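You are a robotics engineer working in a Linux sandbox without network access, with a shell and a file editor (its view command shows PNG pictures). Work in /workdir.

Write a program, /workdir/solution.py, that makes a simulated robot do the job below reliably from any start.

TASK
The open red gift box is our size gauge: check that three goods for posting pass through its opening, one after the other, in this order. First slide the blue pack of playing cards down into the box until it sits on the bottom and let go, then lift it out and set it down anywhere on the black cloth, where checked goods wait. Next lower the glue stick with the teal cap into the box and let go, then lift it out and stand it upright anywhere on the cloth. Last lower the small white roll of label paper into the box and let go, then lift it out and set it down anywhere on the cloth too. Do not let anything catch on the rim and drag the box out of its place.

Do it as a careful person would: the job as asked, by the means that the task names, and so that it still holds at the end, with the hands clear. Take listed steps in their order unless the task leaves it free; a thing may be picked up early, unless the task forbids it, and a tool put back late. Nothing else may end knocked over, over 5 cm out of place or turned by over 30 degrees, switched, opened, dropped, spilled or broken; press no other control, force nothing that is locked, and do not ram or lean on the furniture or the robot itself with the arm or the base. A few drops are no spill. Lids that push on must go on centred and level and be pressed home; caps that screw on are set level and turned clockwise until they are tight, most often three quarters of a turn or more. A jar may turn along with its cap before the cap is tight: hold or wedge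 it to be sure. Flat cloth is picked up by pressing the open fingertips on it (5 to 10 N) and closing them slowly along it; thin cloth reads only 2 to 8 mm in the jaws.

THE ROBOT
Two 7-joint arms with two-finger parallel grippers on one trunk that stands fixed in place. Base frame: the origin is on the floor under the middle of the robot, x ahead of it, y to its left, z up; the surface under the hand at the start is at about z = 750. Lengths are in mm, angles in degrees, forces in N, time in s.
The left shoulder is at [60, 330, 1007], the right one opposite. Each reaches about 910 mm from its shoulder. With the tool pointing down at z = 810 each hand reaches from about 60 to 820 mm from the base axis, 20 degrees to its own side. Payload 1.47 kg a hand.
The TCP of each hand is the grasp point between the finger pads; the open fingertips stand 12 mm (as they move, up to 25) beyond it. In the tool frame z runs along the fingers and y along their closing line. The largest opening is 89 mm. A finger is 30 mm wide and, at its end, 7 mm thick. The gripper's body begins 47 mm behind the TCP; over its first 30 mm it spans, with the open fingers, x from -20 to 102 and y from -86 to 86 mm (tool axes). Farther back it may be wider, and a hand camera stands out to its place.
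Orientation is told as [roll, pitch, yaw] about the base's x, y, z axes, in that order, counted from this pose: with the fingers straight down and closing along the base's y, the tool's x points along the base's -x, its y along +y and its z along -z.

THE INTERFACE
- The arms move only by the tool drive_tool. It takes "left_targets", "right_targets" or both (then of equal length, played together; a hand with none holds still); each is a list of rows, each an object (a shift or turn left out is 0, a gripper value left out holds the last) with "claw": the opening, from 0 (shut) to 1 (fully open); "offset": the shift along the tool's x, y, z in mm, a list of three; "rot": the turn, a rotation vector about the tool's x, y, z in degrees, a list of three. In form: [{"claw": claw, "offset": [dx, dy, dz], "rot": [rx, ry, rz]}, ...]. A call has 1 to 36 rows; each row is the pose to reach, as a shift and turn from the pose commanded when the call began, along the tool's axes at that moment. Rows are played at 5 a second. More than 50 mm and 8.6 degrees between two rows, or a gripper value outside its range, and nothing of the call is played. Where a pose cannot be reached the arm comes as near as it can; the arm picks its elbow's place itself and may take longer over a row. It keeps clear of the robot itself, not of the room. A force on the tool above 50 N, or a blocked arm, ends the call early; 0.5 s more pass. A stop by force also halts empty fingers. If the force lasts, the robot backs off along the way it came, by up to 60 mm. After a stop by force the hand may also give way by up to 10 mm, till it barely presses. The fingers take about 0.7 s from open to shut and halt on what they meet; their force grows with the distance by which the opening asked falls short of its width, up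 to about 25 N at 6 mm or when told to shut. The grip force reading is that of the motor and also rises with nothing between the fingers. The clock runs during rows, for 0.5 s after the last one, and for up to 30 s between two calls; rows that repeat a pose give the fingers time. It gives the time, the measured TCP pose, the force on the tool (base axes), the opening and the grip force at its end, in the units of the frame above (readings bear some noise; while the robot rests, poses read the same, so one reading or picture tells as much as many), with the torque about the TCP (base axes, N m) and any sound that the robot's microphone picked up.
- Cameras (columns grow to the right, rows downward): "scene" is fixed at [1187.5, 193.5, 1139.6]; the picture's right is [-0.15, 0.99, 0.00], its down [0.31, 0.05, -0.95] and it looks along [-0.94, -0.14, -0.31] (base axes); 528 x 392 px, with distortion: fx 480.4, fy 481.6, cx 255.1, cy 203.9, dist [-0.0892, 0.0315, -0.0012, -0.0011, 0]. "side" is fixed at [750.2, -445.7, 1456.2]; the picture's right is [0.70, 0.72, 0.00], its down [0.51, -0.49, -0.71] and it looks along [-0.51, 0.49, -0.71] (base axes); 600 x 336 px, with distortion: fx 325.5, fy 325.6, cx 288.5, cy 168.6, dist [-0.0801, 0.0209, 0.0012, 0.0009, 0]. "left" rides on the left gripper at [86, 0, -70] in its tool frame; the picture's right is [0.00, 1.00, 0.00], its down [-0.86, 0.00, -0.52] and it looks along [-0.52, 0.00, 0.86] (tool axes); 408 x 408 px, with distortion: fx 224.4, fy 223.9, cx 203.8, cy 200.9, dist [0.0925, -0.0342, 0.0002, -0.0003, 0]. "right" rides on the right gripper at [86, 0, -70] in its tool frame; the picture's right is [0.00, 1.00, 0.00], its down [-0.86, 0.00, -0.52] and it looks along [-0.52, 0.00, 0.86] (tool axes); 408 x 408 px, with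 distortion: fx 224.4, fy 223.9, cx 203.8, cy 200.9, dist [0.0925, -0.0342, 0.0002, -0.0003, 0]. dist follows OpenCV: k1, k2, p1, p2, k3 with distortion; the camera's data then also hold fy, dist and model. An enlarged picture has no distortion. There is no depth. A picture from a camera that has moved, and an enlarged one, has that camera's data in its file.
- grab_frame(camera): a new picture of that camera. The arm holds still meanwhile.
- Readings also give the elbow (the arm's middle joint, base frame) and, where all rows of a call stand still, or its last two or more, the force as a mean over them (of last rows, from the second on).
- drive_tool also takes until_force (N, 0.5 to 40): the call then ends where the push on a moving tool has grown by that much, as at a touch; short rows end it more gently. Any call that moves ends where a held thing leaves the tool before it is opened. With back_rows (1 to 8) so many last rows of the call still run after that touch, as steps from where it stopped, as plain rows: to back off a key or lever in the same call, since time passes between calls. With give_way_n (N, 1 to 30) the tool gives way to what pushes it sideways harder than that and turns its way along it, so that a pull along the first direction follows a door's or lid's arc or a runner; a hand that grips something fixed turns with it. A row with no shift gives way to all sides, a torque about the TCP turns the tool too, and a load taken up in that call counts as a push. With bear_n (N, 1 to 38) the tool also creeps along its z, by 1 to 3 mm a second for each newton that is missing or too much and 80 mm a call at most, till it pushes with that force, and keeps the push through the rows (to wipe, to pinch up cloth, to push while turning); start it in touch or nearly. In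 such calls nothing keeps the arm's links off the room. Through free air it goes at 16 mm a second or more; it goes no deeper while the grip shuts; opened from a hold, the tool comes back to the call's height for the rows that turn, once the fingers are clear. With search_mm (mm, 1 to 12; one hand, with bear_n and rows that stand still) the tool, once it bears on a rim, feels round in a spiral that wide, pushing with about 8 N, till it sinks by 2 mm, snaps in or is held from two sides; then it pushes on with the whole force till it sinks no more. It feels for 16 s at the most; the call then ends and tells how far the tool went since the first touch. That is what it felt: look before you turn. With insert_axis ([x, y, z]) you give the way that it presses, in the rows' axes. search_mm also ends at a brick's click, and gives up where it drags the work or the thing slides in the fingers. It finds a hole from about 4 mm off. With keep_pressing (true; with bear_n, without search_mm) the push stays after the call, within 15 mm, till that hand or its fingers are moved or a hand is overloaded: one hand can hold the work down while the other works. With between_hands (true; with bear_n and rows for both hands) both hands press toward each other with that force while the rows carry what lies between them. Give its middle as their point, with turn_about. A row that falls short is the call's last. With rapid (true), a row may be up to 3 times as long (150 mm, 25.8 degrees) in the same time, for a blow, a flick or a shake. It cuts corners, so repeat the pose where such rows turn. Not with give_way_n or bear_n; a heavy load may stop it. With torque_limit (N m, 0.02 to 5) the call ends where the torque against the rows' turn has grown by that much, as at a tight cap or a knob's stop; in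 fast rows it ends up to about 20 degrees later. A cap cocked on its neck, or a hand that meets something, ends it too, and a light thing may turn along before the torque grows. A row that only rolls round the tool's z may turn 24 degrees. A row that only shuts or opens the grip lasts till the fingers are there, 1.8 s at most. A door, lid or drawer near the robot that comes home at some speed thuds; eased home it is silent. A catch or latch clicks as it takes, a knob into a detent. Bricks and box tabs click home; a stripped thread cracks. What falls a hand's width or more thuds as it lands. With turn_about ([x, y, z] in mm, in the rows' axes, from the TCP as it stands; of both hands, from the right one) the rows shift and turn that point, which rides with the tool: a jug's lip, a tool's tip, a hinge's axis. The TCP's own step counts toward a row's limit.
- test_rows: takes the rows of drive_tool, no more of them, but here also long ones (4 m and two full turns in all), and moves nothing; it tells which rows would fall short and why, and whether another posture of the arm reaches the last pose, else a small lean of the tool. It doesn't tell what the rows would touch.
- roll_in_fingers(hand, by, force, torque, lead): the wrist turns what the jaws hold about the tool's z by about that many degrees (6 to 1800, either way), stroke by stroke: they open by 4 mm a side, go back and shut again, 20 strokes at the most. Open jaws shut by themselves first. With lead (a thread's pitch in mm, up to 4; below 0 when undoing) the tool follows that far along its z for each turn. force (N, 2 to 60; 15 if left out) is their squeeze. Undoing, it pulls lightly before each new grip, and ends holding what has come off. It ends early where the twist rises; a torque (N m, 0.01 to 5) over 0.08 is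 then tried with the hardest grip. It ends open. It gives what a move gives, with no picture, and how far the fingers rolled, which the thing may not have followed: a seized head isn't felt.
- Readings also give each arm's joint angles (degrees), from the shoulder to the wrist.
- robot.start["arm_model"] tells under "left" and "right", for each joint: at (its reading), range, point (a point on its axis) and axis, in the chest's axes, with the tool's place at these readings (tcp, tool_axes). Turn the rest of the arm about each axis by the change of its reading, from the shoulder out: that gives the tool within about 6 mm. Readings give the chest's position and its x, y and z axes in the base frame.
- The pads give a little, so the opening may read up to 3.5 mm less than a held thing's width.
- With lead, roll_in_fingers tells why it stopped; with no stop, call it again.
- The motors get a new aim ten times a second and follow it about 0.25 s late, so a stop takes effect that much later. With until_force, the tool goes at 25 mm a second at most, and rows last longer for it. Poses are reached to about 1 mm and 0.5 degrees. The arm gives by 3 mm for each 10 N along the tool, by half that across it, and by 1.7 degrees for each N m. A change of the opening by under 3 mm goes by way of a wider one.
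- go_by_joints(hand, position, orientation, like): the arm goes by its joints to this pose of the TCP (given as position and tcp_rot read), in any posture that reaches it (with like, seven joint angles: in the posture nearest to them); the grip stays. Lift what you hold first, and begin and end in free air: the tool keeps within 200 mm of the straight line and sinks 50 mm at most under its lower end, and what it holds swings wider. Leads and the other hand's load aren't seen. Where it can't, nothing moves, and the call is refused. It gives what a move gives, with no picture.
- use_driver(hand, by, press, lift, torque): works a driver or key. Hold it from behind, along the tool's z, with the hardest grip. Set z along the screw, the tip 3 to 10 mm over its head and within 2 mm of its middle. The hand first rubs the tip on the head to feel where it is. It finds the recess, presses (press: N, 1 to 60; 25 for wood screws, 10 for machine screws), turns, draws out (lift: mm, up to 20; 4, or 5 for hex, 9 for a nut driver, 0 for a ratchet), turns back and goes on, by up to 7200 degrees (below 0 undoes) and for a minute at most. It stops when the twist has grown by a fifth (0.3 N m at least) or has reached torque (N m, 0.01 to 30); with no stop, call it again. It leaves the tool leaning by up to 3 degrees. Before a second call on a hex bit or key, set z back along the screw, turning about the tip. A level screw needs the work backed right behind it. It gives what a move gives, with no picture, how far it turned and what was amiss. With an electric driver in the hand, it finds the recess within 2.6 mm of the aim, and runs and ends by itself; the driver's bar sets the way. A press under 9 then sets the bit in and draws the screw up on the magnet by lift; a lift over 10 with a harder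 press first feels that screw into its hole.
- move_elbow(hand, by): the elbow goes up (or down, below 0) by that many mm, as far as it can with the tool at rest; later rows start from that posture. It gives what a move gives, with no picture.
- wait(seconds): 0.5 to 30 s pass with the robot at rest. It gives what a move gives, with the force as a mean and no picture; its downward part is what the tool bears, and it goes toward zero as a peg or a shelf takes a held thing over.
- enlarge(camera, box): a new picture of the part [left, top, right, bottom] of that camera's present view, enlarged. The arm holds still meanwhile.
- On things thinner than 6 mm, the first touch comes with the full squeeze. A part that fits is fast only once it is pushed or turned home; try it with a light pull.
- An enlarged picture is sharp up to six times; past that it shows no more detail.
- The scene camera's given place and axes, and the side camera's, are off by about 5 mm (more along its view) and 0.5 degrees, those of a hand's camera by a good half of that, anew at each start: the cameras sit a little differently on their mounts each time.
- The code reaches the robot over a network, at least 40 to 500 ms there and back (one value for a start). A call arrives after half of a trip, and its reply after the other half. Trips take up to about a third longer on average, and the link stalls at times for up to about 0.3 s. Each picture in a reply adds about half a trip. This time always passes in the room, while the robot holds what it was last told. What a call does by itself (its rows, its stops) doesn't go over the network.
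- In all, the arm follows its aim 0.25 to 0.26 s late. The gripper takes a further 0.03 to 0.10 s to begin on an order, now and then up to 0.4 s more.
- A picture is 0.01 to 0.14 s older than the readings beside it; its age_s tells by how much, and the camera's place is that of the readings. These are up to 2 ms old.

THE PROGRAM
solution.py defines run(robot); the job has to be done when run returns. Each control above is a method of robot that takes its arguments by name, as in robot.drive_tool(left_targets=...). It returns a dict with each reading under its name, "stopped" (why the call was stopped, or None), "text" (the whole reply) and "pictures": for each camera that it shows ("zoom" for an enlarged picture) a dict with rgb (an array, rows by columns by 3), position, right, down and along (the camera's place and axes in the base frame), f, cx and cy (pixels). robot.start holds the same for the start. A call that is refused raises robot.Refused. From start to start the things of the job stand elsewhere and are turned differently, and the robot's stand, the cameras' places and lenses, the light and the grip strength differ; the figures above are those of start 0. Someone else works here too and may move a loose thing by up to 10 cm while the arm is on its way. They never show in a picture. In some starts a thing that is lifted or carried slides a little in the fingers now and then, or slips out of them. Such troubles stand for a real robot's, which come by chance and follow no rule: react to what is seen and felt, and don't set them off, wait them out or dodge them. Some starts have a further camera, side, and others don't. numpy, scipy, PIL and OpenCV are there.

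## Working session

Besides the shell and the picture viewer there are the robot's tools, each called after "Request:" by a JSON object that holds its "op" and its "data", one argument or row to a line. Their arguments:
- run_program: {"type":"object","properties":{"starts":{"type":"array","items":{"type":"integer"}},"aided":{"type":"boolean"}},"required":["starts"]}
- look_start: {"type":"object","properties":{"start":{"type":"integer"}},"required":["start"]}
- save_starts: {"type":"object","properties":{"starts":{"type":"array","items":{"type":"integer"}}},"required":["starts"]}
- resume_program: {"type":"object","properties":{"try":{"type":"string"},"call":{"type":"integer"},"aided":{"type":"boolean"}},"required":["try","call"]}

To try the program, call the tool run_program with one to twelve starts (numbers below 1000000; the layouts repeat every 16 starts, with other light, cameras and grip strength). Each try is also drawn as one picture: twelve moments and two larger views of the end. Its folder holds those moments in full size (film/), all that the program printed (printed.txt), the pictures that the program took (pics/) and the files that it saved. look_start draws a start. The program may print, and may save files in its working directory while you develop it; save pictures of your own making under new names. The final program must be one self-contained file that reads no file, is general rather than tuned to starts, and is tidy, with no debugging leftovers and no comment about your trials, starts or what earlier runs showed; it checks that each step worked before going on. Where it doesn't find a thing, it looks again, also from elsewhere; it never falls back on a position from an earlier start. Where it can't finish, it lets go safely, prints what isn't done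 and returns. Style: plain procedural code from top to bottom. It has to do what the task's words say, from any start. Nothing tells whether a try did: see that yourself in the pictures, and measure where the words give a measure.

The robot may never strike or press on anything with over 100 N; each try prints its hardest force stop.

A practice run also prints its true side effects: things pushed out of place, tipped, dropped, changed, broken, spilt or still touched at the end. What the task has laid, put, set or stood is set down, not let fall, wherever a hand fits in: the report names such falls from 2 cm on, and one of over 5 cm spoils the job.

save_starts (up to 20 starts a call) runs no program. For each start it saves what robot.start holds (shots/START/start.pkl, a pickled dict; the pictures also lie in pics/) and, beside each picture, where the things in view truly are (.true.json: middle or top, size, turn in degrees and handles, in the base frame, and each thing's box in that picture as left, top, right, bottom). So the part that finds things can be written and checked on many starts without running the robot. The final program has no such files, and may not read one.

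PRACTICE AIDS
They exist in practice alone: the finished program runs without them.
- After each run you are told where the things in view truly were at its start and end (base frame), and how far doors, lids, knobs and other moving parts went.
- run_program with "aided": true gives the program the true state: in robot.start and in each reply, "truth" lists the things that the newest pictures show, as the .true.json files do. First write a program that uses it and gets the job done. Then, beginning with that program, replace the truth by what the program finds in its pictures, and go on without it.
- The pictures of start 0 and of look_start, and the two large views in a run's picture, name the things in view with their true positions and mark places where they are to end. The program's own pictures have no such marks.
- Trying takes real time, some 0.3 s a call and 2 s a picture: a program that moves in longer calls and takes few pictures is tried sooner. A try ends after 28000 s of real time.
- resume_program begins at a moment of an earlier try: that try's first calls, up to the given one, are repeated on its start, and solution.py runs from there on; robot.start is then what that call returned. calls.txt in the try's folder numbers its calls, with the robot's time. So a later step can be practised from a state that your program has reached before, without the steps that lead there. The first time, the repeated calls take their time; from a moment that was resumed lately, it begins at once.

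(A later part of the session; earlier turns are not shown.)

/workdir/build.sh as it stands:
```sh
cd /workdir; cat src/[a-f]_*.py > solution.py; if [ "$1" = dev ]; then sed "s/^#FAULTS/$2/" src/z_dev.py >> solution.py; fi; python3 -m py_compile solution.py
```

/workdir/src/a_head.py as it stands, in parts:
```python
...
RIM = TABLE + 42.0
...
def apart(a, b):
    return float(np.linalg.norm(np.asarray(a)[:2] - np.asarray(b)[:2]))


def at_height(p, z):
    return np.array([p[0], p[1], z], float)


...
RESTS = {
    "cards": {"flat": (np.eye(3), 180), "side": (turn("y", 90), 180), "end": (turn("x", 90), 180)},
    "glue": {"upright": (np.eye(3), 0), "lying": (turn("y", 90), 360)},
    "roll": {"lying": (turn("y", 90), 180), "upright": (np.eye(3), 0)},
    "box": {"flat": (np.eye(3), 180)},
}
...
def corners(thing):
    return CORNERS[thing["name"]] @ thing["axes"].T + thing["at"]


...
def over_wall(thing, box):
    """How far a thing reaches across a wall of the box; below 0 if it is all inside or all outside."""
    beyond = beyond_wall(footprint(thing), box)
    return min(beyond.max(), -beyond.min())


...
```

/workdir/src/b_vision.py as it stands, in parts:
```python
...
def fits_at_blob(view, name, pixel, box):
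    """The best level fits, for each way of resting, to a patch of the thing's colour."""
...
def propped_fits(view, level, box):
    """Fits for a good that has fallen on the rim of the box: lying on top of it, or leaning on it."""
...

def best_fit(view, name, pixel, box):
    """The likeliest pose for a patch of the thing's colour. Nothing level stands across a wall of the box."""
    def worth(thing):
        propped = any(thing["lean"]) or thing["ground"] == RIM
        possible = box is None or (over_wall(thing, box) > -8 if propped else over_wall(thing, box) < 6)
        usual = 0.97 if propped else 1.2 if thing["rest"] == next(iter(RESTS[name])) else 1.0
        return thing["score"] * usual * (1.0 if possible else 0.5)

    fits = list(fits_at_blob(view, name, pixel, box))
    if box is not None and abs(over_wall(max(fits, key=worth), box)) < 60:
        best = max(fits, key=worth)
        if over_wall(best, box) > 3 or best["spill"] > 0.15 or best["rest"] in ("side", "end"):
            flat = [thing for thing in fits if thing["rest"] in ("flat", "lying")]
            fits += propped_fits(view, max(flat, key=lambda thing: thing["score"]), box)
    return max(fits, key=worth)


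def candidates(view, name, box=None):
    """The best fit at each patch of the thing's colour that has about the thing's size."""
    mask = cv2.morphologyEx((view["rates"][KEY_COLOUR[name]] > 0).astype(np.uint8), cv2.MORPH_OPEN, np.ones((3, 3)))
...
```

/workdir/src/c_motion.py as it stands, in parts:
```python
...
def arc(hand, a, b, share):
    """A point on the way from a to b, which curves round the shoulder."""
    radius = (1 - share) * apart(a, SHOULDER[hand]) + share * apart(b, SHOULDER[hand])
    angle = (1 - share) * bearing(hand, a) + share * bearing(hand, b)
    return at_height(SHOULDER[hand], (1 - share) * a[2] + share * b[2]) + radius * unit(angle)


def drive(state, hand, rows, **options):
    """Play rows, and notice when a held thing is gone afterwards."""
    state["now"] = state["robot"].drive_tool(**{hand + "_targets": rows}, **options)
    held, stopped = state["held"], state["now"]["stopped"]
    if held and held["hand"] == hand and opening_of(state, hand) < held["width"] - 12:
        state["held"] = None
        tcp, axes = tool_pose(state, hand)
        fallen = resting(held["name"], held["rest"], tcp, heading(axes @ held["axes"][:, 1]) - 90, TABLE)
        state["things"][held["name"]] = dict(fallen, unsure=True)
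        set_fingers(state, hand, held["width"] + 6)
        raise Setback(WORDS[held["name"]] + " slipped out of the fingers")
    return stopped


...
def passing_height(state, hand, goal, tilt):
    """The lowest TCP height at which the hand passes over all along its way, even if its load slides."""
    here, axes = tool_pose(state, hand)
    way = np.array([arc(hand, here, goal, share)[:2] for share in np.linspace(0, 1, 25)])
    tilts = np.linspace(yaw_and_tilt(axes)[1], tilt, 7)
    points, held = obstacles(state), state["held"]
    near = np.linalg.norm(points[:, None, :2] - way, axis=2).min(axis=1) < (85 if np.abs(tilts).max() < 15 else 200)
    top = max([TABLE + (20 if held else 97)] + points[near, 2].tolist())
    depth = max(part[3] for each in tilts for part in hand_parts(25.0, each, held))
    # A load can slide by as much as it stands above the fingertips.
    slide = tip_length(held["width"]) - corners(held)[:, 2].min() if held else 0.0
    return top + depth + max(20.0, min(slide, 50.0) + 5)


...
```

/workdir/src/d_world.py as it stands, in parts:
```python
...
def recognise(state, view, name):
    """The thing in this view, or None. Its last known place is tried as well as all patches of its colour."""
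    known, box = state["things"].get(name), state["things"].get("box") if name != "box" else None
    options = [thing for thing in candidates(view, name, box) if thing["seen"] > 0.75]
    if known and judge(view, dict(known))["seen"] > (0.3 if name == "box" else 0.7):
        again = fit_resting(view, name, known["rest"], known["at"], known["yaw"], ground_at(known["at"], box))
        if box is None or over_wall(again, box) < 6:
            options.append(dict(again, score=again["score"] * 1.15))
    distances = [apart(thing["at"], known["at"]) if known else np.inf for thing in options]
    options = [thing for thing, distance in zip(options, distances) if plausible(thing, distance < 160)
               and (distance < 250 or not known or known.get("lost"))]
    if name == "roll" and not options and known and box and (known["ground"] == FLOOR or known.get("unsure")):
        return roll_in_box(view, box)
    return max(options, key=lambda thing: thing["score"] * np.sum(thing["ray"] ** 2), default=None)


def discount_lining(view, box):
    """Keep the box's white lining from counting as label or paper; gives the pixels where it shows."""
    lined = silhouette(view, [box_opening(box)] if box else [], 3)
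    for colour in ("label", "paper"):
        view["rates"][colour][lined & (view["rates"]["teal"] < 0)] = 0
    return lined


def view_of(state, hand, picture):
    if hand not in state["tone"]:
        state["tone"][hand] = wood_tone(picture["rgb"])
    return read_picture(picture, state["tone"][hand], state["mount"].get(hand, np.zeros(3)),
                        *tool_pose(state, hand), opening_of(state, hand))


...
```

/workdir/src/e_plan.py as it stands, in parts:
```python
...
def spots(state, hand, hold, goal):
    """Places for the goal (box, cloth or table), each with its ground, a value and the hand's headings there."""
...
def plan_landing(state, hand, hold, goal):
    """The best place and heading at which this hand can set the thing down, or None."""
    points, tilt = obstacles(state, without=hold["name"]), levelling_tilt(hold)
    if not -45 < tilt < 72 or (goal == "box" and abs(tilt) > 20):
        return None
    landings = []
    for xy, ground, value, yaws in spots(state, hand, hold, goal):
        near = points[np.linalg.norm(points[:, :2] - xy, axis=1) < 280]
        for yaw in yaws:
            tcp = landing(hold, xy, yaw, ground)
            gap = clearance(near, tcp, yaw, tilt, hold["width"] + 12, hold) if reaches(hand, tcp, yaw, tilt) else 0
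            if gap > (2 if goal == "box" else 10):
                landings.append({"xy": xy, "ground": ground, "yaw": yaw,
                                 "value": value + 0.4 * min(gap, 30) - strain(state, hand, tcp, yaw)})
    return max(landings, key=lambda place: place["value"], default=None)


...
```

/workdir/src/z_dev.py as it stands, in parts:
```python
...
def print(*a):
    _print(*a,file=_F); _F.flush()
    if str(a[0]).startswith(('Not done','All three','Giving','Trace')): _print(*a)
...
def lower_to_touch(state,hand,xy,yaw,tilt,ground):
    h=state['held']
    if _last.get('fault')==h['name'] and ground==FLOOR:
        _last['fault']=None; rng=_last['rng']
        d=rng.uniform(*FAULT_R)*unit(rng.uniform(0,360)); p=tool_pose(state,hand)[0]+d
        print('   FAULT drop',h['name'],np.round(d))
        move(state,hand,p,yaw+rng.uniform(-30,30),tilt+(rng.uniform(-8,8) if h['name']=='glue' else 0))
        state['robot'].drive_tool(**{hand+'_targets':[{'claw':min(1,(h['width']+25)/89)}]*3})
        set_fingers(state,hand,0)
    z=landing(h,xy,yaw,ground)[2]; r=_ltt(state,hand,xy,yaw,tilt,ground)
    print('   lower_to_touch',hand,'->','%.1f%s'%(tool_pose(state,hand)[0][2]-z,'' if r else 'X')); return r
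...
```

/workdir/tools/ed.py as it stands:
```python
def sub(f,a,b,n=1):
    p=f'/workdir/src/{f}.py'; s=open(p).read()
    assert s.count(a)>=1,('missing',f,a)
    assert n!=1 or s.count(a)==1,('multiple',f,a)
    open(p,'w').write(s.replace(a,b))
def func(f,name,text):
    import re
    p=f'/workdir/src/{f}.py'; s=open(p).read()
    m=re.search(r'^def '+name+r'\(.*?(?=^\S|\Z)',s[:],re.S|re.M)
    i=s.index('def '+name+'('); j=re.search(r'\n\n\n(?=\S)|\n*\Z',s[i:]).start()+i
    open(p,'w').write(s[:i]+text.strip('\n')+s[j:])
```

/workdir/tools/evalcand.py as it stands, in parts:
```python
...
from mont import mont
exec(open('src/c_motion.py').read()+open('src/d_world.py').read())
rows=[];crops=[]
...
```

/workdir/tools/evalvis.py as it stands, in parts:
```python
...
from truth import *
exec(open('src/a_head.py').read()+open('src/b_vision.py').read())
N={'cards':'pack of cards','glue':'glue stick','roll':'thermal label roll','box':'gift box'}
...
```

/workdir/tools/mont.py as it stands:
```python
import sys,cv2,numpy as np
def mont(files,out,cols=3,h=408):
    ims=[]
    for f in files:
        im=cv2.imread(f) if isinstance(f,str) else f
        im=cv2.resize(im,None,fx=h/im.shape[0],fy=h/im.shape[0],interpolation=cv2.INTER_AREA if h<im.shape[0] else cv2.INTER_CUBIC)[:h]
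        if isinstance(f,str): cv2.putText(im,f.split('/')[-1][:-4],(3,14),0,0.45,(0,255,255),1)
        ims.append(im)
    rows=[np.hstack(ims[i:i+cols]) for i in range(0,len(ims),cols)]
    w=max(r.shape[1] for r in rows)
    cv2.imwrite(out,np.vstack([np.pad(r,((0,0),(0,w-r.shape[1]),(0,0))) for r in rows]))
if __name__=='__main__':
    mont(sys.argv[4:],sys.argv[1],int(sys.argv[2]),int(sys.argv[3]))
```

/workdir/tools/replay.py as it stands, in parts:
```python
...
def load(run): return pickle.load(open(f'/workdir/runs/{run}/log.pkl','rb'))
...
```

Request:
{"op": "run_program", "data": {
  "starts": [8,12,13,6],
  "aided": true
}}

```text
start 8: the program ran to its end; ended at 1080 s after 587 calls; force stops 0; side effects: none; picture: runs/013_start8/film.png
truly, at the start (base frame, mm): pack of cards middle [457.0, -300.0, 759.0], turned -59.0 degrees; gift box top [491.0, 147.0, 754.0], turned 93.0 degrees; work cloth middle [667.0, -189.0, 751.0]; glue stick middle [301.0, -91.0, 798.0], turned 11.0 degrees; gift box middle [491.0, 147.0, 771.0], turned 93.0 degrees; thermal label roll middle [380.0, 159.0, 766.0], turned -32.0 degrees
truly, at the end (base frame, mm): pack of cards middle [625.0, -144.0, 761.0], turned -147.0 degrees; gift box top [494.0, 145.0, 754.0], turned 93.0 degrees; work cloth middle [667.0, -189.0, 751.0]; glue stick middle [301.0, -91.0, 798.0], turned 11.0 degrees; gift box middle [494.0, 145.0, 771.0], turned 93.0 degrees; thermal label roll middle [606.0, -305.0, 767.0], turned -43.0 degrees; pen case lid middle [761.0, -96.0, 772.0], turned to -0.0 degrees (shut 0.0, open 115.0); pen case middle [761.0, -96.0, 757.0], turned -90.0 degrees; mini memo pad middle [862.0, -78.0, 755.0], turned -72.0 degrees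; mini glue bottle middle [828.0, -33.0, 761.0], turned -156.0 degrees; memo block middle [825.0, -9.0, 752.0], turned -164.0 degrees; open-fronted desk box middle [918.0, -137.0, 782.0], turned -91.0 degrees; memo flag pack middle [791.0, 26.0, 751.0], turned -161.0 degrees; wide cloud washi tape middle [912.0, -38.0, 829.0], turned -72.0 degrees; rosy sticker pack middle [738.0, 89.0, 789.0], turned -135.0 degrees; wide moss washi tape middle [890.0, -3.0, 809.0], turned -95.0 degrees
truly, parts that move: pen case lid turns from 0 (shut) to 115 (open) degrees: -0 at the start, -0 to -0 on the way, -0 at the end; resin lamp switch slides from 0 (shut) to 12 (open) mm: 0 at the start, 0 to 0 on the way, 0 at the end

start 12: the program ran to its end; ended at 1034 s after 557 calls; force stops 0; side effects: none; picture: runs/013_start12/film.png
truly, at the start (base frame, mm): pack of cards middle [352.0, -163.0, 759.0], turned -38.0 degrees; gift box top [353.0, 115.0, 754.0], turned 59.0 degrees; work cloth middle [667.0, -139.0, 751.0]; glue stick middle [397.0, -391.0, 798.0], turned 16.0 degrees; gift box middle [353.0, 115.0, 771.0], turned 59.0 degrees; thermal label roll middle [345.0, 508.0, 766.0], turned -42.0 degrees; checked sticker pack middle [706.0, 190.0, 777.0], turned -135.0 degrees; rosebud sticker pack middle [715.0, 203.0, 777.0], turned -135.0 degrees; star sticker book middle [714.0, 189.0, 775.0], turned -135.0 degrees; posy sticker pack middle [718.0, 196.0, 778.0], turned -135.0 degrees; tulip sticker pack middle [716.0, 208.0, 776.0], turned -135.0 degrees; night sticker pack middle [714.0, 215.0, 771.0], turned -135.0 degrees; pebble sticker pack middle [727.0, 153.0, 783.0], turned -135.0 degrees; lilac sticker pack middle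 [711.0, 218.0, 769.0], turned -135.0 degrees; sprig sticker pack middle [720.0, 203.0, 776.0], turned -135.0 degrees; pond sticker pack middle [711.0, 220.0, 769.0], turned -135.0 degrees
truly, at the end (base frame, mm): pack of cards middle [611.0, -250.0, 761.0], turned -7.0 degrees; gift box top [345.0, 103.0, 754.0], turned 51.0 degrees; work cloth middle [668.0, -139.0, 751.0]; glue stick middle [397.0, -391.0, 798.0], turned 16.0 degrees; gift box middle [345.0, 103.0, 771.0], turned 51.0 degrees; thermal label roll middle [620.0, -90.0, 767.0], turned -82.0 degrees; pen case lid middle [761.0, -46.0, 772.0], turned to -0.0 degrees (shut 0.0, open 115.0); sponge middle [835.0, -500.0, 766.0]; open-fronted desk box middle [918.0, -87.0, 782.0], turned -91.0 degrees; rubber stamp middle [830.0, -630.0, 789.0], turned -90.0 degrees; letter sheet middle [630.0, -715.0, 750.0]; memo flag pack middle [791.0, 76.0, 751.0], turned -161.0 degrees
truly, parts that move: pen case lid turns from 0 (shut) to 115 (open) degrees: -0 at the start, -0 to -0 on the way, -0 at the end; resin lamp switch slides from 0 (shut) to 12 (open) mm: 0 at the start, 0 to 0 on the way, 0 at the end; resin lamp drawer slides from 0 (shut) to 105 (open) mm: 0 at the start, 0 to 0 on the way, 0 at the end

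start 13: the program ran to its end; ended at 1133 s after 699 calls; force stops 0; side effects: pack of cards was let fall 4 cm into its place; picture: runs/013_start13/film.png
truly, at the start (base frame, mm): pack of cards middle [462.0, -88.0, 759.0], turned -83.0 degrees; gift box top [387.0, 50.0, 754.0], turned 22.0 degrees; work cloth middle [667.0, -139.0, 751.0]; glue stick middle [343.0, -168.0, 798.0], turned 87.0 degrees; gift box middle [387.0, 50.0, 771.0], turned 22.0 degrees; thermal label roll middle [451.0, 253.0, 766.0], turned -128.0 degrees; checked sticker pack middle [706.0, 190.0, 777.0], turned -135.0 degrees; star sticker book middle [714.0, 189.0, 775.0], turned -135.0 degrees; pebble sticker pack middle [727.0, 153.0, 783.0], turned -135.0 degrees; rosebud sticker pack middle [715.0, 203.0, 777.0], turned -135.0 degrees; posy sticker pack middle [718.0, 196.0, 778.0], turned -135.0 degrees; tulip sticker pack middle [716.0, 208.0, 776.0], turned -135.0 degrees; rosy sticker pack middle [738.0, 139.0, 789.0], turned -135.0 degrees; sprig sticker pack middle [720.0, 203.0, 776.0], turned -135.0 degrees; toadstool sticker book middle [726.0, 177.0, 776.0], turned -135.0 degrees; bunny sticker pack middle [733.0, 184.0, 784.0], turned -135.0 degrees
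truly, at the end (base frame, mm): pack of cards middle [396.0, 53.0, 784.0], turned 171.0 degrees; gift box top [388.0, 52.0, 754.0], turned 22.0 degrees; work cloth middle [667.0, -139.0, 751.0]; glue stick middle [343.0, -168.0, 798.0], turned 87.0 degrees; gift box middle [388.0, 52.0, 771.0], turned 22.0 degrees; thermal label roll middle [459.0, -120.0, 766.0], turned -94.0 degrees; pen case lid middle [761.0, -46.0, 772.0], turned to -0.0 degrees (shut 0.0, open 115.0); pen case middle [761.0, -46.0, 757.0], turned -90.0 degrees; rosy sticker pack middle [738.0, 139.0, 789.0], turned -135.0 degrees; pebble sticker pack middle [727.0, 153.0, 783.0], turned -135.0 degrees; landscape sticker pack middle [742.0, 146.0, 788.0], turned -135.0 degrees; checked sticker pack middle [706.0, 190.0, 777.0], turned -135.0 degrees; toadstool sticker book middle [726.0, 177.0, 776.0], turned -135.0 degrees; star sticker book middle [714.0, 189.0, 775.0], turned -135.0 degrees; bear sticker book middle [739.0, 164.0, 777.0], turned -135.0 degrees; bunny sticker book middle [754.0, 149.0, 779.0], turned -135.0 degrees
truly, parts that move: pen case lid turns from 0 (shut) to 115 (open) degrees: -0 at the start, -0 to -0 on the way, -0 at the end
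Giving up on cards
Giving up on roll

start 6: the program ran to its end; ended at 1149 s after 552 calls; force stops 0; side effects: none; picture: runs/013_start6/film.png
truly, at the start (base frame, mm): pack of cards middle [411.0, -112.0, 759.0], turned 115.0 degrees; gift box top [463.0, 74.0, 754.0], turned 171.0 degrees; work cloth middle [717.0, -189.0, 751.0]; glue stick middle [394.0, -229.0, 798.0], turned 79.0 degrees; gift box middle [463.0, 74.0, 771.0], turned 171.0 degrees; thermal label roll middle [353.0, 410.0, 766.0], turned -95.0 degrees
truly, at the end (base frame, mm): pack of cards middle [660.0, -300.0, 761.0], turned 138.0 degrees; gift box top [463.0, 74.0, 754.0], turned 171.0 degrees; work cloth middle [717.0, -189.0, 751.0]; glue stick middle [394.0, -229.0, 798.0], turned 79.0 degrees; gift box middle [463.0, 74.0, 771.0], turned 171.0 degrees; thermal label roll middle [630.0, -40.0, 767.0], turned 73.0 degrees; pen case lid middle [810.0, -96.0, 772.0], turned to -0.0 degrees (shut 0.0, open 115.0); pen case middle [810.0, -96.0, 757.0], turned -89.0 degrees; sponge middle [885.0, -550.0, 766.0]; eraser middle [888.0, -79.0, 756.0], turned -72.0 degrees; open-fronted desk box middle [968.0, -137.0, 782.0], turned -91.0 degrees; mini memo pad middle [912.0, -78.0, 755.0], turned -72.0 degrees; resin lamp drawer middle [1011.0, -410.0, 769.0], slid to 0.0 (shut 0.0, open 105.0); mini glue bottle middle [878.0, -33.0, 761.0], turned -156.0 degrees; memo block middle [875.0, -9.0, 752.0], turned -164.0 degrees; resin curing lamp middle [1040.0, -410.0, 786.0], turned -90.0 degrees
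truly, parts that move: pen case lid turns from 0 (shut) to 115 (open) degrees: -0 at the start, -0 to -0 on the way, -0 at the end; resin lamp drawer slides from 0 (shut) to 105 (open) mm: 0 at the start, 0 to 0 on the way, 0 at the end
```

```bash
cd /workdir; for s in 8 12 13 6; do echo "== $s"; grep -nE "Setback|STOP|MOVED|Giving|Trace|nudge|FAULT|bring.*cloth|False" runs/013_start$s/dev.txt | grep -v "slipped out" | cut -c1-130 | uniq -f1 -c | head -40; done
```

```text
== 8
      1 14:   FAULT drop roll [-3. 16.  0.]
      1 30:   bring roll cloth -> None 
      1 36:   FAULT drop cards [20. 58.  0.]
      1 60:   bring cards cloth -> None 
      1 66:   FAULT drop roll [-12. -62.   0.]
      1 74:   nudge left roll -> None 
      1 76:   MOVED roll [470.0, 192.0, 770.0] -> [481.0, 167.0, 770.0] 3.0 50
      1 91:   bring roll cloth -> None 
      1 97:   FAULT drop cards [48. 19.  0.]
      1 104:   nudge left cards -> None 
      1 106:   MOVED cards [501.0, 169.0, 782.0] -> [501.0, 163.0, 782.0] 93.0 25
      3 109:   nudge left cards -> None 
      1 124:Setback: there is no room for the pack of cards
      1 144:   bring cards cloth -> None 
      1 150:   FAULT drop roll [-18.  -4.   0.]
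      1 167:   bring roll cloth -> None 
      1 173:   FAULT drop cards [  2. -32.   0.]
      1 180:   nudge left cards -> None 
      1 182:   MOVED cards [499.0, 125.0, 763.0] -> [495.0, 143.0, 763.0] 92.0 0
      1 197:   bring cards cloth -> None 
      1 203:   FAULT drop roll [-23. -34.   0.]
      1 210:   nudge left roll -> None 
      1 212:   MOVED roll [475.0, 111.0, 770.0] -> [499.0, 144.0, 770.0] 2.0 60
      1 228:   bring roll cloth -> None 
      1 234:   FAULT drop cards [20. -9.  0.]
      1 259:   bring cards cloth -> None 
== 12
      1 22:   FAULT drop roll [-25.  31.   0.]
      1 40:   bring roll cloth -> None 
      1 51:   FAULT drop cards [46. 45.  0.]
      1 70:   bring cards cloth -> None 
      1 76:   FAULT drop roll [28. 17.  0.]
      1 83:   nudge left roll -> None 
      1 85:   MOVED roll [381.0, 132.0, 770.0] -> [348.0, 115.0, 770.0] -22.0 17
      1 100:   bring roll cloth -> None 
      1 105:   FAULT drop cards [-17.   1.   0.]
      1 130:   bring cards cloth -> None 
      1 136:   FAULT drop roll [-22. -27.   0.]
      1 142:   nudge left roll -> None 
      1 144:   MOVED roll [331.0, 87.0, 770.0] -> [352.0, 100.0, 770.0] -21.0 60
      1 158:   bring roll cloth -> None 
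      1 163:   FAULT drop cards [ 27. -31.   0.]
      1 166:   MOVED box [354.0, 115.0, 771.0] -> [348.0, 107.0, 771.0] 54.0 0
      1 171:   nudge right cards -> None 
      1 173:   MOVED cards [345.0, 89.0, 784.0] -> [346.0, 93.0, 784.0] 35.0 26
      1 196:   bring cards cloth -> None 
      1 202:   FAULT drop roll [-15.  -5.   0.]
      1 218:   bring roll cloth -> None 
      1 223:   FAULT drop cards [ 25. -40.   0.]
      1 226:   MOVED box [348.0, 107.0, 771.0] -> [345.0, 103.0, 771.0] 51.0 0
      1 230:   nudge left cards -> None 
      1 232:   MOVED cards [330.0, 87.0, 763.0] -> [346.0, 101.0, 763.0] 43.0 0
      1 249:   bring cards cloth -> None 
== 13
      1 15:   FAULT drop roll [ -7. -26.   0.]
      1 32:   bring roll cloth -> None 
      1 37:   #79 STOP 140.6 stopped in row 7 (left hand): the held thing left the tool; the commanded pose is now the 
      1 45:   #92 STOP 160.8 stopped in row 7 (left hand): the held thing left the tool; the commanded pose is now the 
      1 48:   MOVED cards [462.0, -89.0, 759.0] -> [466.0, -92.0, 759.0] -80.0 0
      1 56:   FAULT drop cards [-39. -24.   0.]
      1 63:   nudge left cards -> None 
      1 65:   MOVED cards [366.0, 46.0, 763.0] -> [386.0, 50.0, 763.0] -163.0 0
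      1 86:   bring cards cloth -> None 
      1 92:   FAULT drop roll [ 42. -29.   0.]
      1 98:   nudge left roll -> None 
      1 100:   MOVED roll [416.0, 90.0, 770.0] -> [398.0, 61.0, 770.0] -71.0 178
      1 114:   bring roll cloth -> None 
      1 119:   FAULT drop cards [22. -8.  0.]
      2 126:   nudge right cards -> None 
      1 137:L60 #287 518s l [395, 51, 820] w77 glance cards False fill 0.90 shift 20.9 seen 1.00
      1 138:Setback: the pack of cards is not where it was a moment ago
      1 144:L63 #297 535s l [394, 52, 821] w77 glance cards False fill 0.90 shift 20.3 seen 1.00
      1 145:Setback: the pack of cards is not where it was a moment ago
      1 151:L66 #307 552s l [393, 52, 820] w77 glance cards False fill 0.91 shift 20.1 seen 1.00
      1 152:Setback: the pack of cards is not where it was a moment ago
      1 158:L69 #315 566s l [394, 52, 820] w77 glance cards False fill 0.91 shift 21.0 seen 1.00
      1 159:Setback: the pack of cards is not where it was a moment ago
      1 165:L72 #325 583s l [394, 52, 822] w77 glance cards False fill 0.90 shift 20.8 seen 1.00
      1 166:Setback: the pack of cards is not where it was a moment ago
      1 167:Giving up on cards
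      1 292:Giving up on roll
== 6
      1 22:   FAULT drop roll [ 24. -21.   0.]
      1 29:   nudge left roll -> None 
      1 31:   MOVED roll [490.0, 53.0, 770.0] -> [451.0, 83.0, 770.0] -176.0 0
      1 45:   bring roll cloth -> None 
      1 51:   FAULT drop cards [-10. -44.   0.]
      1 76:   bring cards cloth -> None 
      1 82:   FAULT drop roll [30. 56.  0.]
      1 101:   bring roll cloth -> None 
      1 107:   FAULT drop cards [ 42. -53.   0.]
      1 126:   bring cards cloth -> None 
      1 132:   FAULT drop roll [31. 41.  0.]
      1 149:   bring roll cloth -> None 
      1 154:   FAULT drop cards [-14. -23.   0.]
      1 162:Setback: the fingers closed to 68 mm on the pack of cards
      1 186:   bring cards cloth -> None 
      1 191:   FAULT drop roll [ -7. -44.   0.]
      1 197:   nudge left roll -> None 
      1 199:   MOVED roll [431.0, 98.0, 770.0] -> [467.0, 67.0, 770.0] 112.0 90
      1 213:   bring roll cloth -> None 
      1 219:   FAULT drop cards [-24.  52.   0.]
      1 236:   bring cards cloth -> None 
```

```bash
cd /workdir; sed -n 97,136p runs/013_start8/dev.txt | cut -c1-170; echo; sed -n 163,186p runs/013_start12/dev.txt | cut -c1-170; echo; sed -n 119,145p runs/013_start13/dev.txt | cut -c1-170; echo;  sed -n 154,176p runs/013_start6/dev.txt | cut -c1-170
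```

```text
   FAULT drop cards [48. 19.  0.]
Setback: the pack of cards slipped out of the fingers
L47 #223 406s r [470, 188, 1010] w72 | box -0,-1 -0° | cards 0,2 dz-18 1°
   search cards -> None 
   plan cards box -> None
   #224 move err 3.7 [ 280. -560. 1040.] [-7.0, -37.9, -29.2, 132.9, -17.7, 81.7, 113.7]
L48 #226 417s l [450, 188, 900] w89 | box 1,0 -0° | cards 2,0 dz-18 -1°
   nudge left cards -> None 
L49 #234 433s l [438, 191, 1010] w0 | box 0,0 0° | cards 2,2 dz-18 -1°
   MOVED cards [501.0, 169.0, 782.0] -> [501.0, 163.0, 782.0] 93.0 25
   search cards -> None 
L50 #236 435s l [451, 186, 899] w89 | box 1,0 -0° | cards 1,0 dz-18 -2°
   nudge left cards -> None 
L51 #246 455s l [437, 188, 1011] w0 | box 2,0 -1° | cards 2,-0 dz-18 -2°
   search cards -> None 
L52 #248 458s l [452, 177, 900] w89 | box 1,0 -0° | cards 1,0 dz-18 -2°
   nudge left cards -> None 
L53 #257 476s l [438, 182, 1011] w0 | box 1,1 -1° | cards 2,0 dz-18 -1°
   search cards -> None 
L54 #259 478s l [450, 177, 899] w89 | box 1,1 -0° | cards 1,0 dz-18 -1°
   nudge left cards -> None 
L55 #267 494s l [439, 181, 1009] w0 | box 1,0 -1° | cards 1,0 dz-18 -1°
   search cards -> None 
L56 #269 497s l [451, 176, 899] w89 | box 1,1 -1° | cards 1,-1 dz-18 -1°
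   plan cards box -> left box/flat yaw-178 tilt0 open73 v2.7
L57 #273 503s l [502, 154, 822] w73 glance cards True fill 0.76 shift 0.5 seen 1.00
L58 #278 511s l [496, 146, 838] w66 | box 0,0 -1° || held cards x-2.1 z-3.5 p-25.3 (true x-1.6 z-5.9 t25)
Setback: there is no room for the pack of cards
L59 #281 517s l [430, -180, 931] w66 | glue -1,1 || held cards x-2.1 z-3.5 p-25.3 (true x-1.5 z-5.5 t1)
   lower_to_touch left -> 0.7
L60 #289 533s l [376, -222, 1009] w86 | cards 1,1 -0° | glue -1,2
   search cards -> None 
   plan cards box -> right box/flat yaw-160 tilt0 open89 v14.1
L61 #293 547s r [382, -198, 901] w89 | cards -0,-0 0° | glue -5,2
   plan cards box -> right box/flat yaw-160 tilt0 open89 v14.5
L62 #297 553s r [432, -180, 793] w89 glance cards True fill 0.99 shift 1.1 seen 1.00
L63 #302 562s r [494, 145, 838] w66 | box -1,-0 -0° || held cards x0.7 z13.3 p0.0 (true x2.0 z12.9 t0)
   lower_to_touch right -> -0.1
L64 #310 575s r [439, 143, 900] w80 | box -1,0 -0° | cards 0,-0 0°
   bring cards box -> None 

   FAULT drop cards [ 27. -31.   0.]
Setback: the pack of cards slipped out of the fingers
L82 #371 696s r [431, 43, 1010] w71 | box -0,0 -1° | cards/lean -1,2 dz-6 -3° | roll 1,-0 3°
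   MOVED box [354.0, 115.0, 771.0] -> [348.0, 107.0, 771.0] 54.0 0
   search cards -> None 
   plan cards box -> right box/flat yaw-58 tilt0 open73 v-1.6
L83 #373 699s r [373, 45, 900] w73 | box -1,0 -0° | cards/lean 0,-1 -1°
   plan cards box -> None
   nudge right cards -> None 
L84 #381 717s r [402, 49, 1010] w0 | box -1,1 -1° | cards/lean 1,-0 dz-5 0° | roll 2,-0 1°
   MOVED cards [345.0, 89.0, 784.0] -> [346.0, 93.0, 784.0] 35.0 26
   search cards -> None 
   plan cards box -> right box/flat yaw-55 tilt0 open73 v-0.2
L85 #383 720s r [379, 48, 899] w73 | box -1,0 -1° | cards/lean 1,-0 0°
   plan cards box -> right shared/flat yaw-55 tilt0 open73 v-0.1
L86 #387 726s r [333, 112, 838] w73 glance cards True fill 0.98 shift 0.7 seen 1.00
L87 #392 736s r [341, -84, 873] w66 | box -0,-1 -1° || held cards x-24.3 z-1.2 p23.6 (true x-23.1 z-3.7 t4)
   lower_to_touch right -> 0.4
L88 #399 750s r [370, -155, 900] w86 | cards -0,-0 -0° | glue -0,-3
   plan cards box -> right box/flat yaw-67 tilt0 open89 v14.5
L89 #401 752s r [371, -157, 900] w89 | cards -1,-1 -0° | glue -1,-1
L90 #406 760s r [349, -107, 792] w89 glance cards True fill 0.90 shift 0.9 seen 1.00
L91 #411 768s r [348, 106, 835] w66 | box -0,0 -0° || held cards x0.1 z14.1 p0.0 (true x0.3 z14.2 t1)
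   lower_to_touch right -> -0.2

   FAULT drop cards [22. -8.  0.]
Setback: the pack of cards slipped out of the fingers
L54 #260 461s r [360, 90, 1009] w72 | box 0,-1 -0° | cards -0,-0 dz-22 -4°
   search cards -> None 
   plan cards box -> right box/flat yaw-103 tilt0 open73 v3.4
L55 #262 466s r [383, -1, 901] w72 | box -1,-0 -0° | cards 2,1 dz-22 -4° | glue -1,-1
   plan cards box -> None
   nudge right cards -> None 
L56 #270 482s r [353, 3, 1011] w0 | box -0,1 -0° | cards 1,3 dz-20 3° | glue -1,0
   search cards -> None 
   plan cards box -> right box/flat yaw-96 tilt0 open73 v1.2
L57 #272 485s r [390, 0, 898] w73 | box -0,0 -0° | cards 3,1 dz-20 1° | glue -1,-1
   plan cards box -> None
   nudge right cards -> None 
L58 #281 503s r [450, 8, 1010] w0 | box -2,-0 -0° | cards 2,0 dz-20 -0° | glue -2,-3 | roll -0,1 -0°
   search cards -> None 
L59 #284 513s l [355, 86, 900] w89 | box 1,-2 -0° | cards -2,-2 dz-20 -2°
   plan cards box -> left box/flat yaw79 tilt0 open77 v4.3
L60 #287 518s l [395, 51, 820] w77 glance cards False fill 0.90 shift 20.9 seen 1.00
Setback: the pack of cards is not where it was a moment ago
L61 #290 522s l [437, 104, 1010] w77 | box -1,-2 -1° | cards/lean 4,-2 -3° | roll 2,-1 -1°
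   search cards -> None 
   plan cards box -> None
L62 #292 526s l [358, 85, 901] w89 | box 1,-1 -0° | cards -2,-1 dz-20 -3°
   plan cards box -> left box/flat yaw78 tilt0 open77 v4.9
L63 #297 535s l [394, 52, 821] w77 glance cards False fill 0.90 shift 20.3 seen 1.00
Setback: the pack of cards is not where it was a moment ago

   FAULT drop cards [-14. -23.   0.]
Setback: the pack of cards slipped out of the fingers
L78 #355 733s r [398, 2, 1010] w71 | box -0,-0 -0° | cards/lean -0,1 -2°
   search cards -> None 
   plan cards box -> right shared/flat yaw243 tilt0 open82 v4.5
L79 #357 736s r [425, 11, 901] w82 | box -0,-0 -0° | cards/lean -1,-0 dz-3 -2° | glue -1,-3
   plan cards box -> right shared/flat yaw243 tilt0 open73 v1.0
L80 #361 743s r [455, 69, 842] w73 glance cards True fill 0.99 shift 1.0 seen 1.00
Setback: the fingers closed to 68 mm on the pack of cards
L81 #367 755s r [402, 9, 1011] w73 | box -1,-0 -0° | cards/lean -1,1 -2°
   search cards -> None 
   plan cards box -> right shared/flat yaw244 tilt0 open73 v-0.0
L82 #369 758s r [426, 12, 900] w73 | box -0,-0 0° | cards/lean -1,-0 -1° | glue -1,-5
   plan cards box -> right shared/flat yaw245 tilt0 open82 v2.1
L83 #372 764s r [458, 80, 840] w82 glance cards True fill 0.97 shift 0.1 seen 1.00
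L84 #377 775s r [359, 285, 906] w68 || held cards x-22.9 z2.3 p23.8 (true x-22.2 z1.5 t6)
   lower_to_touch right -> 0.5
L85 #384 791s r [383, 214, 900] w88 | box -0,0 0° | cards 1,-0 0°
   plan cards box -> left box/flat yaw-73 tilt0 open89 v14.5
L86 #388 804s l [381, 212, 899] w88 | box -1,-0 -0° | cards 0,-1 0°
L87 #393 814s l [365, 264, 792] w88 glance cards True fill 0.91 shift 3.1 seen 1.00
L88 #398 823s l [463, 75, 837] w66 | box -0,-1 -0° || held cards x-0.6 z13.1 p0.0 (true x1.3 z13.1 t0)
   lower_to_touch left -> -0.1
```

```bash
cd /workdir; cat > tools/evalprop.py <<'E'
import sys,glob,os; sys.path.insert(0,'/workdir/tools')
from replay import *
import replay as R
name=sys.argv[1]; rows=[]
for d in sorted(glob.glob('/workdir/runs/0*/log.pkl')):
  run=d.split('/')[-2]
  if run<'008': continue
  L=load(run); cnt={}
  for i,l in enumerate(L):
    st=l['state']; k=l['truth'].get(name); b=l['truth'].get('box'); hand=l['hand']; B=st['things'].get('box')
    if not k or not b or not B or st['held'] or hand not in st['mount'] or apart(b['centre'],B['at'])>6 or b['centre'][2]>773 or 'glance' in l: continue
    if apart(k['centre'],b['centre'])>110: continue
    key=(tuple(np.round(np.array(k['centre'])/4)))
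    flat=k['centre'][2]<{'cards':765,'glue':768}[name] or (name=='glue' and k['tilt']<3)
    if cnt.get(key,0)>=(1 if flat else 3) or (flat and apart(k['centre'],b['centre'])<5 and cnt.get('mid',0)>=1): continue
    view=view_of(st,hand,l['pic']); discount_lining(view,B)
    if apart(view['at'],k['centre'])>0.5*(view['at'][2]-RIM): continue
    cnt[key]=cnt.get(key,0)+1
    if apart(k['centre'],b['centre'])<5: cnt['mid']=1
    got=[]; pf=R.propped_fits
    c=[t for t in candidates(view,name,B) if apart(t['at'],k['centre'])<70]
    if not c: print(run,i,'NONE',k['centre'],k['tilt']); continue
    t=max(c,key=lambda t:t['score']); e=t['at']-k['centre']
    tilt=np.degrees(np.arccos(np.clip(t['axes'][2,2],-1,1)))
    bad=np.linalg.norm(e)>5.5
    if bad or not flat: print('BAD' if bad else '   ',run,i,'h%d'%view['tcp'][2],'true z%d t%d'%(k['centre'][2],k['tilt']),'| %s g%d t%.0f err'%(t['rest'],t['ground'],tilt),np.round(e),'fill %.2f spill %.2f'%(t['fill'],t['spill']))
    rows.append((flat,bad))
print('flat',sum(f for f,b in rows),'bad',sum(f and b for f,b in rows),'| propped',sum(not f for f,b in rows),'bad',sum(b and not f for f,b in rows))
E
time python3 tools/evalprop.py cards
```

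```text
    009_start1 23 h1010 true z801 t0 | flat g792 t0 err [-1. -1.  0.] fill 0.98 spill 0.00
    009_start1 24 h1011 true z801 t0 | flat g792 t0 err [-1. -1.  0.] fill 0.97 spill 0.00
    009_start1 25 h1009 true z801 t0 | flat g792 t0 err [-2.  0.  0.] fill 0.99 spill 0.00
    009_start8 21 h1010 true z801 t0 | flat g792 t0 err [-1. -1.  0.] fill 0.96 spill 0.00
    009_start8 22 h1010 true z801 t0 | flat g792 t0 err [-1.  1.  0.] fill 0.94 spill 0.00
    009_start8 23 h1008 true z801 t0 | flat g792 t0 err [ 0. -2.  0.] fill 0.96 spill 0.00
    010_start1 22 h1008 true z801 t0 | flat g792 t0 err [-2. -0.  0.] fill 0.98 spill 0.00
    010_start1 23 h900 true z801 t0 | flat g792 t0 err [-2.  0.  0.] fill 0.98 spill 0.00
    010_start1 24 h900 true z801 t0 | flat g792 t0 err [-3.  2.  0.] fill 0.94 spill 0.00
BAD 010_start1 49 h1009 true z782 t24 | flat g754 t0 err [  0.   1. -18.] fill 0.94 spill 0.07
BAD 010_start1 50 h900 true z782 t24 | flat g754 t0 err [ -1.  -0. -18.] fill 0.98 spill 0.22
    010_start8 27 h1010 true z801 t0 | flat g792 t0 err [-1. -1.  0.] fill 0.97 spill 0.00
    010_start8 28 h901 true z801 t0 | flat g792 t0 err [0. 1. 0.] fill 0.95 spill 0.00
    013_start12 30 h1009 true z801 t0 | flat g792 t0 err [0. 1. 0.] fill 0.96 spill 0.00
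    013_start12 31 h899 true z801 t0 | flat g792 t0 err [ 2. -0.  0.] fill 1.00 spill 0.00
    013_start12 54 h1009 true z783 t27 | flat g754 t28 err [-0.  0.  1.] fill 0.96 spill 0.00
    013_start12 55 h899 true z783 t27 | flat g754 t25 err [ 1. -0. -1.] fill 0.96 spill 0.00
    013_start12 83 h899 true z784 t23 | flat g754 t21 err [ 0. -1. -2.] fill 0.99 spill 0.00
    013_start12 84 h1009 true z784 t26 | flat g754 t20 err [ 1. -0. -5.] fill 0.96 spill 0.00
    013_start12 85 h899 true z784 t26 | flat g754 t24 err [ 1. -0. -3.] fill 0.98 spill 0.00
BAD 013_start13 54 h1008 true z785 t36 | flat g754 t0 err [ -0.  -0. -22.] fill 0.95 spill 0.09
BAD 013_start13 55 h901 true z785 t36 | flat g754 t0 err [  1.   0. -22.] fill 0.99 spill 0.23
BAD 013_start13 56 h1010 true z784 t46 | flat g754 t0 err [  0.   2. -20.] fill 0.84 spill 0.11
    013_start6 56 h1011 true z801 t0 | flat g792 t0 err [-0. -0.  0.] fill 0.97 spill 0.00
    013_start6 57 h896 true z801 t0 | flat g792 t0 err [-0. -1.  0.] fill 0.95 spill 0.00
    013_start6 78 h1009 true z786 t25 | flat g754 t27 err [-0.  1. -2.] fill 0.95 spill 0.00
    013_start6 79 h900 true z786 t25 | flat g754 t23 err [-1. -0. -3.] fill 0.98 spill 0.00
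    013_start6 81 h1011 true z785 t25 | flat g754 t25 err [-1.  1. -3.] fill 0.95 spill 0.00
    013_start6 82 h900 true z785 t25 | flat g754 t24 err [-1. -0. -1.] fill 0.98 spill 0.00
    013_start6 109 h1008 true z801 t0 | flat g792 t0 err [-1. -0.  0.] fill 0.97 spill 0.00
    013_start6 110 h900 true z801 t0 | flat g792 t0 err [-1. -0.  0.] fill 0.96 spill 0.00
    013_start8 19 h1010 true z801 t0 | flat g792 t0 err [-1. -1.  0.] fill 0.98 spill 0.00
    013_start8 23 h899 true z801 t0 | flat g792 t0 err [-1.  0.  0.] fill 0.95 spill 0.00
BAD 013_start8 47 h1010 true z782 t26 | flat g754 t0 err [  0.   2. -18.] fill 0.98 spill 0.10
BAD 013_start8 48 h900 true z782 t26 | flat g754 t0 err [  2.   0. -18.] fill 0.97 spill 0.22
BAD 013_start8 49 h1010 true z782 t25 | flat g754 t0 err [  2.   1. -18.] fill 0.98 spill 0.05
BAD 013_start8 50 h898 true z782 t25 | flat g754 t0 err [  1.   1. -18.] fill 0.97 spill 0.26
BAD 013_start8 51 h1010 true z782 t25 | flat g754 t0 err [  1.   0. -18.] fill 0.98 spill 0.04
BAD 013_start8 52 h899 true z782 t25 | flat g754 t0 err [  1.  -0. -18.] fill 0.96 spill 0.18
BAD 013_start8 53 h1010 true z782 t25 | flat g754 t0 err [  1.   0. -18.] fill 0.98 spill 0.05
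BAD 013_start8 54 h899 true z782 t25 | flat g754 t0 err [  1.   0. -18.] fill 0.97 spill 0.19
BAD 013_start8 55 h1008 true z782 t25 | flat g754 t0 err [  2.  -0. -18.] fill 0.99 spill 0.06
    013_start8 110 h1009 true z785 t23 | flat g754 t23 err [-0. -0. -1.] fill 0.99 spill 0.00
    013_start8 111 h901 true z785 t23 | flat g754 t22 err [-1. -1. -2.] fill 0.99 spill 0.00
flat 20 bad 0 | propped 44 bad 14
real	0m12.820s
user	0m10.785s
sys	0m1.091s
```

```bash
cd /workdir; cat > /tmp/e5.py <<'E'
import sys; sys.path.insert(0,'/workdir/tools')
from ed import *
func('b_vision','best_fit','''def best_fit(view, name, pixel, box):
    """The likeliest pose for a patch of the thing's colour. Only what is propped on the box can cross its walls."""
    def worth(thing):
        likelihood = 1.2 if thing["rest"] == next(iter(RESTS[name])) else 1.0
        if any(thing["lean"]) or thing["ground"] == RIM:
            possible = over_wall(thing, box) > -8 and corners(thing)[:, 2].max() > RIM
            likelihood *= 0.95 if any(thing["lean"]) else 0.98
        else:
            possible = box is None or over_wall(thing, box) < 6
        return thing["score"] * likelihood * (1.0 if possible else 0.5)

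    fits = list(fits_at_blob(view, name, pixel, box))
    best = max(fits, key=worth)
    if box is not None and over_wall(best, box) > -40:
        if over_wall(best, box) > 3 or best["spill"] > 0.03 or best["rest"] in ("side", "end"):
            flat = [thing for thing in fits if thing["rest"] in ("flat", "lying")]
            fits += propped_fits(view, max(flat, key=lambda thing: thing["score"]), box)
    return max(fits, key=worth)
''')
sub('d_world','''        if box is None or over_wall(again, box) < 6:
            options.append(dict(again, score=again["score"] * 1.15))''','''        if box is None or over_wall(again, box) < 6:
            options.append(dict(again, score=again["score"] * (1.15 if again["spill"] < 0.03 else 1.0)))''')
E
python3 /tmp/e5.py; python3 tools/evalprop.py cards | grep -E "BAD|NONE|bad|t[1-9]. \|"; python3 tools/evalprop.py glue
```

```text
    010_start1 49 h1009 true z782 t24 | flat g754 t29 err [-0.  1.  3.] fill 0.98 spill 0.00
    010_start1 50 h900 true z782 t24 | flat g754 t24 err [-2.  1. -0.] fill 0.96 spill 0.00
    013_start12 54 h1009 true z783 t27 | flat g754 t28 err [-0.  0.  1.] fill 0.96 spill 0.00
    013_start12 55 h899 true z783 t27 | flat g754 t25 err [ 1. -0. -1.] fill 0.96 spill 0.00
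    013_start12 83 h899 true z784 t23 | flat g754 t21 err [ 0. -1. -2.] fill 0.99 spill 0.00
    013_start12 84 h1009 true z784 t26 | flat g754 t20 err [ 1. -0. -5.] fill 0.96 spill 0.00
    013_start12 85 h899 true z784 t26 | flat g754 t24 err [ 1. -0. -3.] fill 0.98 spill 0.00
    013_start13 54 h1008 true z785 t36 | flat g754 t38 err [ 0.  1. -1.] fill 0.99 spill 0.00
    013_start13 55 h901 true z785 t36 | flat g754 t38 err [-1.  0. -1.] fill 0.98 spill 0.00
    013_start13 56 h1010 true z784 t46 | flat g754 t48 err [-0.  1.  1.] fill 0.97 spill 0.00
    013_start6 78 h1009 true z786 t25 | flat g754 t27 err [-0.  1. -2.] fill 0.95 spill 0.00
    013_start6 79 h900 true z786 t25 | flat g754 t23 err [-1. -0. -3.] fill 0.98 spill 0.00
    013_start6 81 h1011 true z785 t25 | flat g754 t25 err [-1.  1. -3.] fill 0.95 spill 0.00
    013_start6 82 h900 true z785 t25 | flat g754 t24 err [-1. -0. -1.] fill 0.98 spill 0.00
BAD 013_start8 47 h1010 true z782 t26 | flat g754 t0 err [  0.   2. -18.] fill 0.98 spill 0.10
    013_start8 48 h900 true z782 t26 | flat g754 t24 err [ 0.  1. -0.] fill 0.96 spill 0.00
BAD 013_start8 49 h1010 true z782 t25 | flat g754 t0 err [  2.   1. -18.] fill 0.98 spill 0.05
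    013_start8 50 h898 true z782 t25 | flat g754 t24 err [-0.  1. -1.] fill 0.95 spill 0.00
BAD 013_start8 51 h1010 true z782 t25 | flat g754 t0 err [  1.   0. -18.] fill 0.98 spill 0.04
    013_start8 52 h899 true z782 t25 | flat g754 t23 err [-1.  1. -1.] fill 0.95 spill 0.00
BAD 013_start8 53 h1010 true z782 t25 | flat g754 t0 err [  1.   0. -18.] fill 0.98 spill 0.05
    013_start8 54 h899 true z782 t25 | flat g754 t23 err [-1.  1. -1.] fill 0.95 spill 0.00
BAD 013_start8 55 h1008 true z782 t25 | flat g754 t0 err [  2.  -0. -18.] fill 0.99 spill 0.06
    013_start8 110 h1009 true z785 t23 | flat g754 t23 err [-0. -0. -1.] fill 0.99 spill 0.00
    013_start8 111 h901 true z785 t23 | flat g754 t22 err [-1. -1. -2.] fill 0.99 spill 0.00
flat 20 bad 0 | propped 44 bad 5
BAD 008_start0 24 h1010 true z784 t67 | upright g754 t0 err [ 18. -11.  18.] fill 0.88 spill 0.02
    008_start0 25 h898 true z784 t67 | lying g754 t73 err [ 0. -2. -4.] fill 0.99 spill 0.00
    008_start0 26 h901 true z784 t67 | lying g754 t72 err [ 1. -1. -3.] fill 0.97 spill 0.00
BAD 008_start3 74 h1009 true z767 t90 | upright g754 t0 err [-5. 24. 36.] fill 0.64 spill 0.06
flat 19 bad 1 | propped 3 bad 1
```

```bash
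cd /workdir; cat > /tmp/e6.py <<'E'
import sys; sys.path.insert(0,'/workdir/tools')
from ed import *
sub('e_plan','''    landings = []
    for xy, ground, value, yaws in spots(state, hand, hold, goal):
''','''    others = [thing["at"] for name, thing in state["things"].items() if name not in ("box", hold["name"])]
    landings = []
    for xy, ground, value, yaws in spots(state, hand, hold, goal):
        # A load that slips should not fall on another good.
        way = way_round(hand, state["things"][hold["name"]]["at"], at_height(xy, ground))
        value -= 6.0 * sum(np.linalg.norm(way - p[:2], axis=1).min() < 80 for p in others)
''')
sub('c_motion','''def drive(state''','''def way_round(hand, a, b):
    return np.array([arc(hand, a, b, share)[:2] for share in np.linspace(0, 1, 25)])


def drive(state''')
sub('c_motion','''    way = np.array([arc(hand, here, goal, share)[:2] for share in np.linspace(0, 1, 25)])
    tilts''','''    way = way_round(hand, here, goal)
    tilts''')
sub('z_dev',"d=rng.uniform(*FAULT_R)*","d=rng.uniform(*FAULT_R)*(1.6 if h['name']=='glue' else 1)*")
E
python3 /tmp/e6.py; sh build.sh dev "FAULTS=['cards','glue']*4; FAULT_R=(10,45); SEED=1"
```

```text
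(no output)
```

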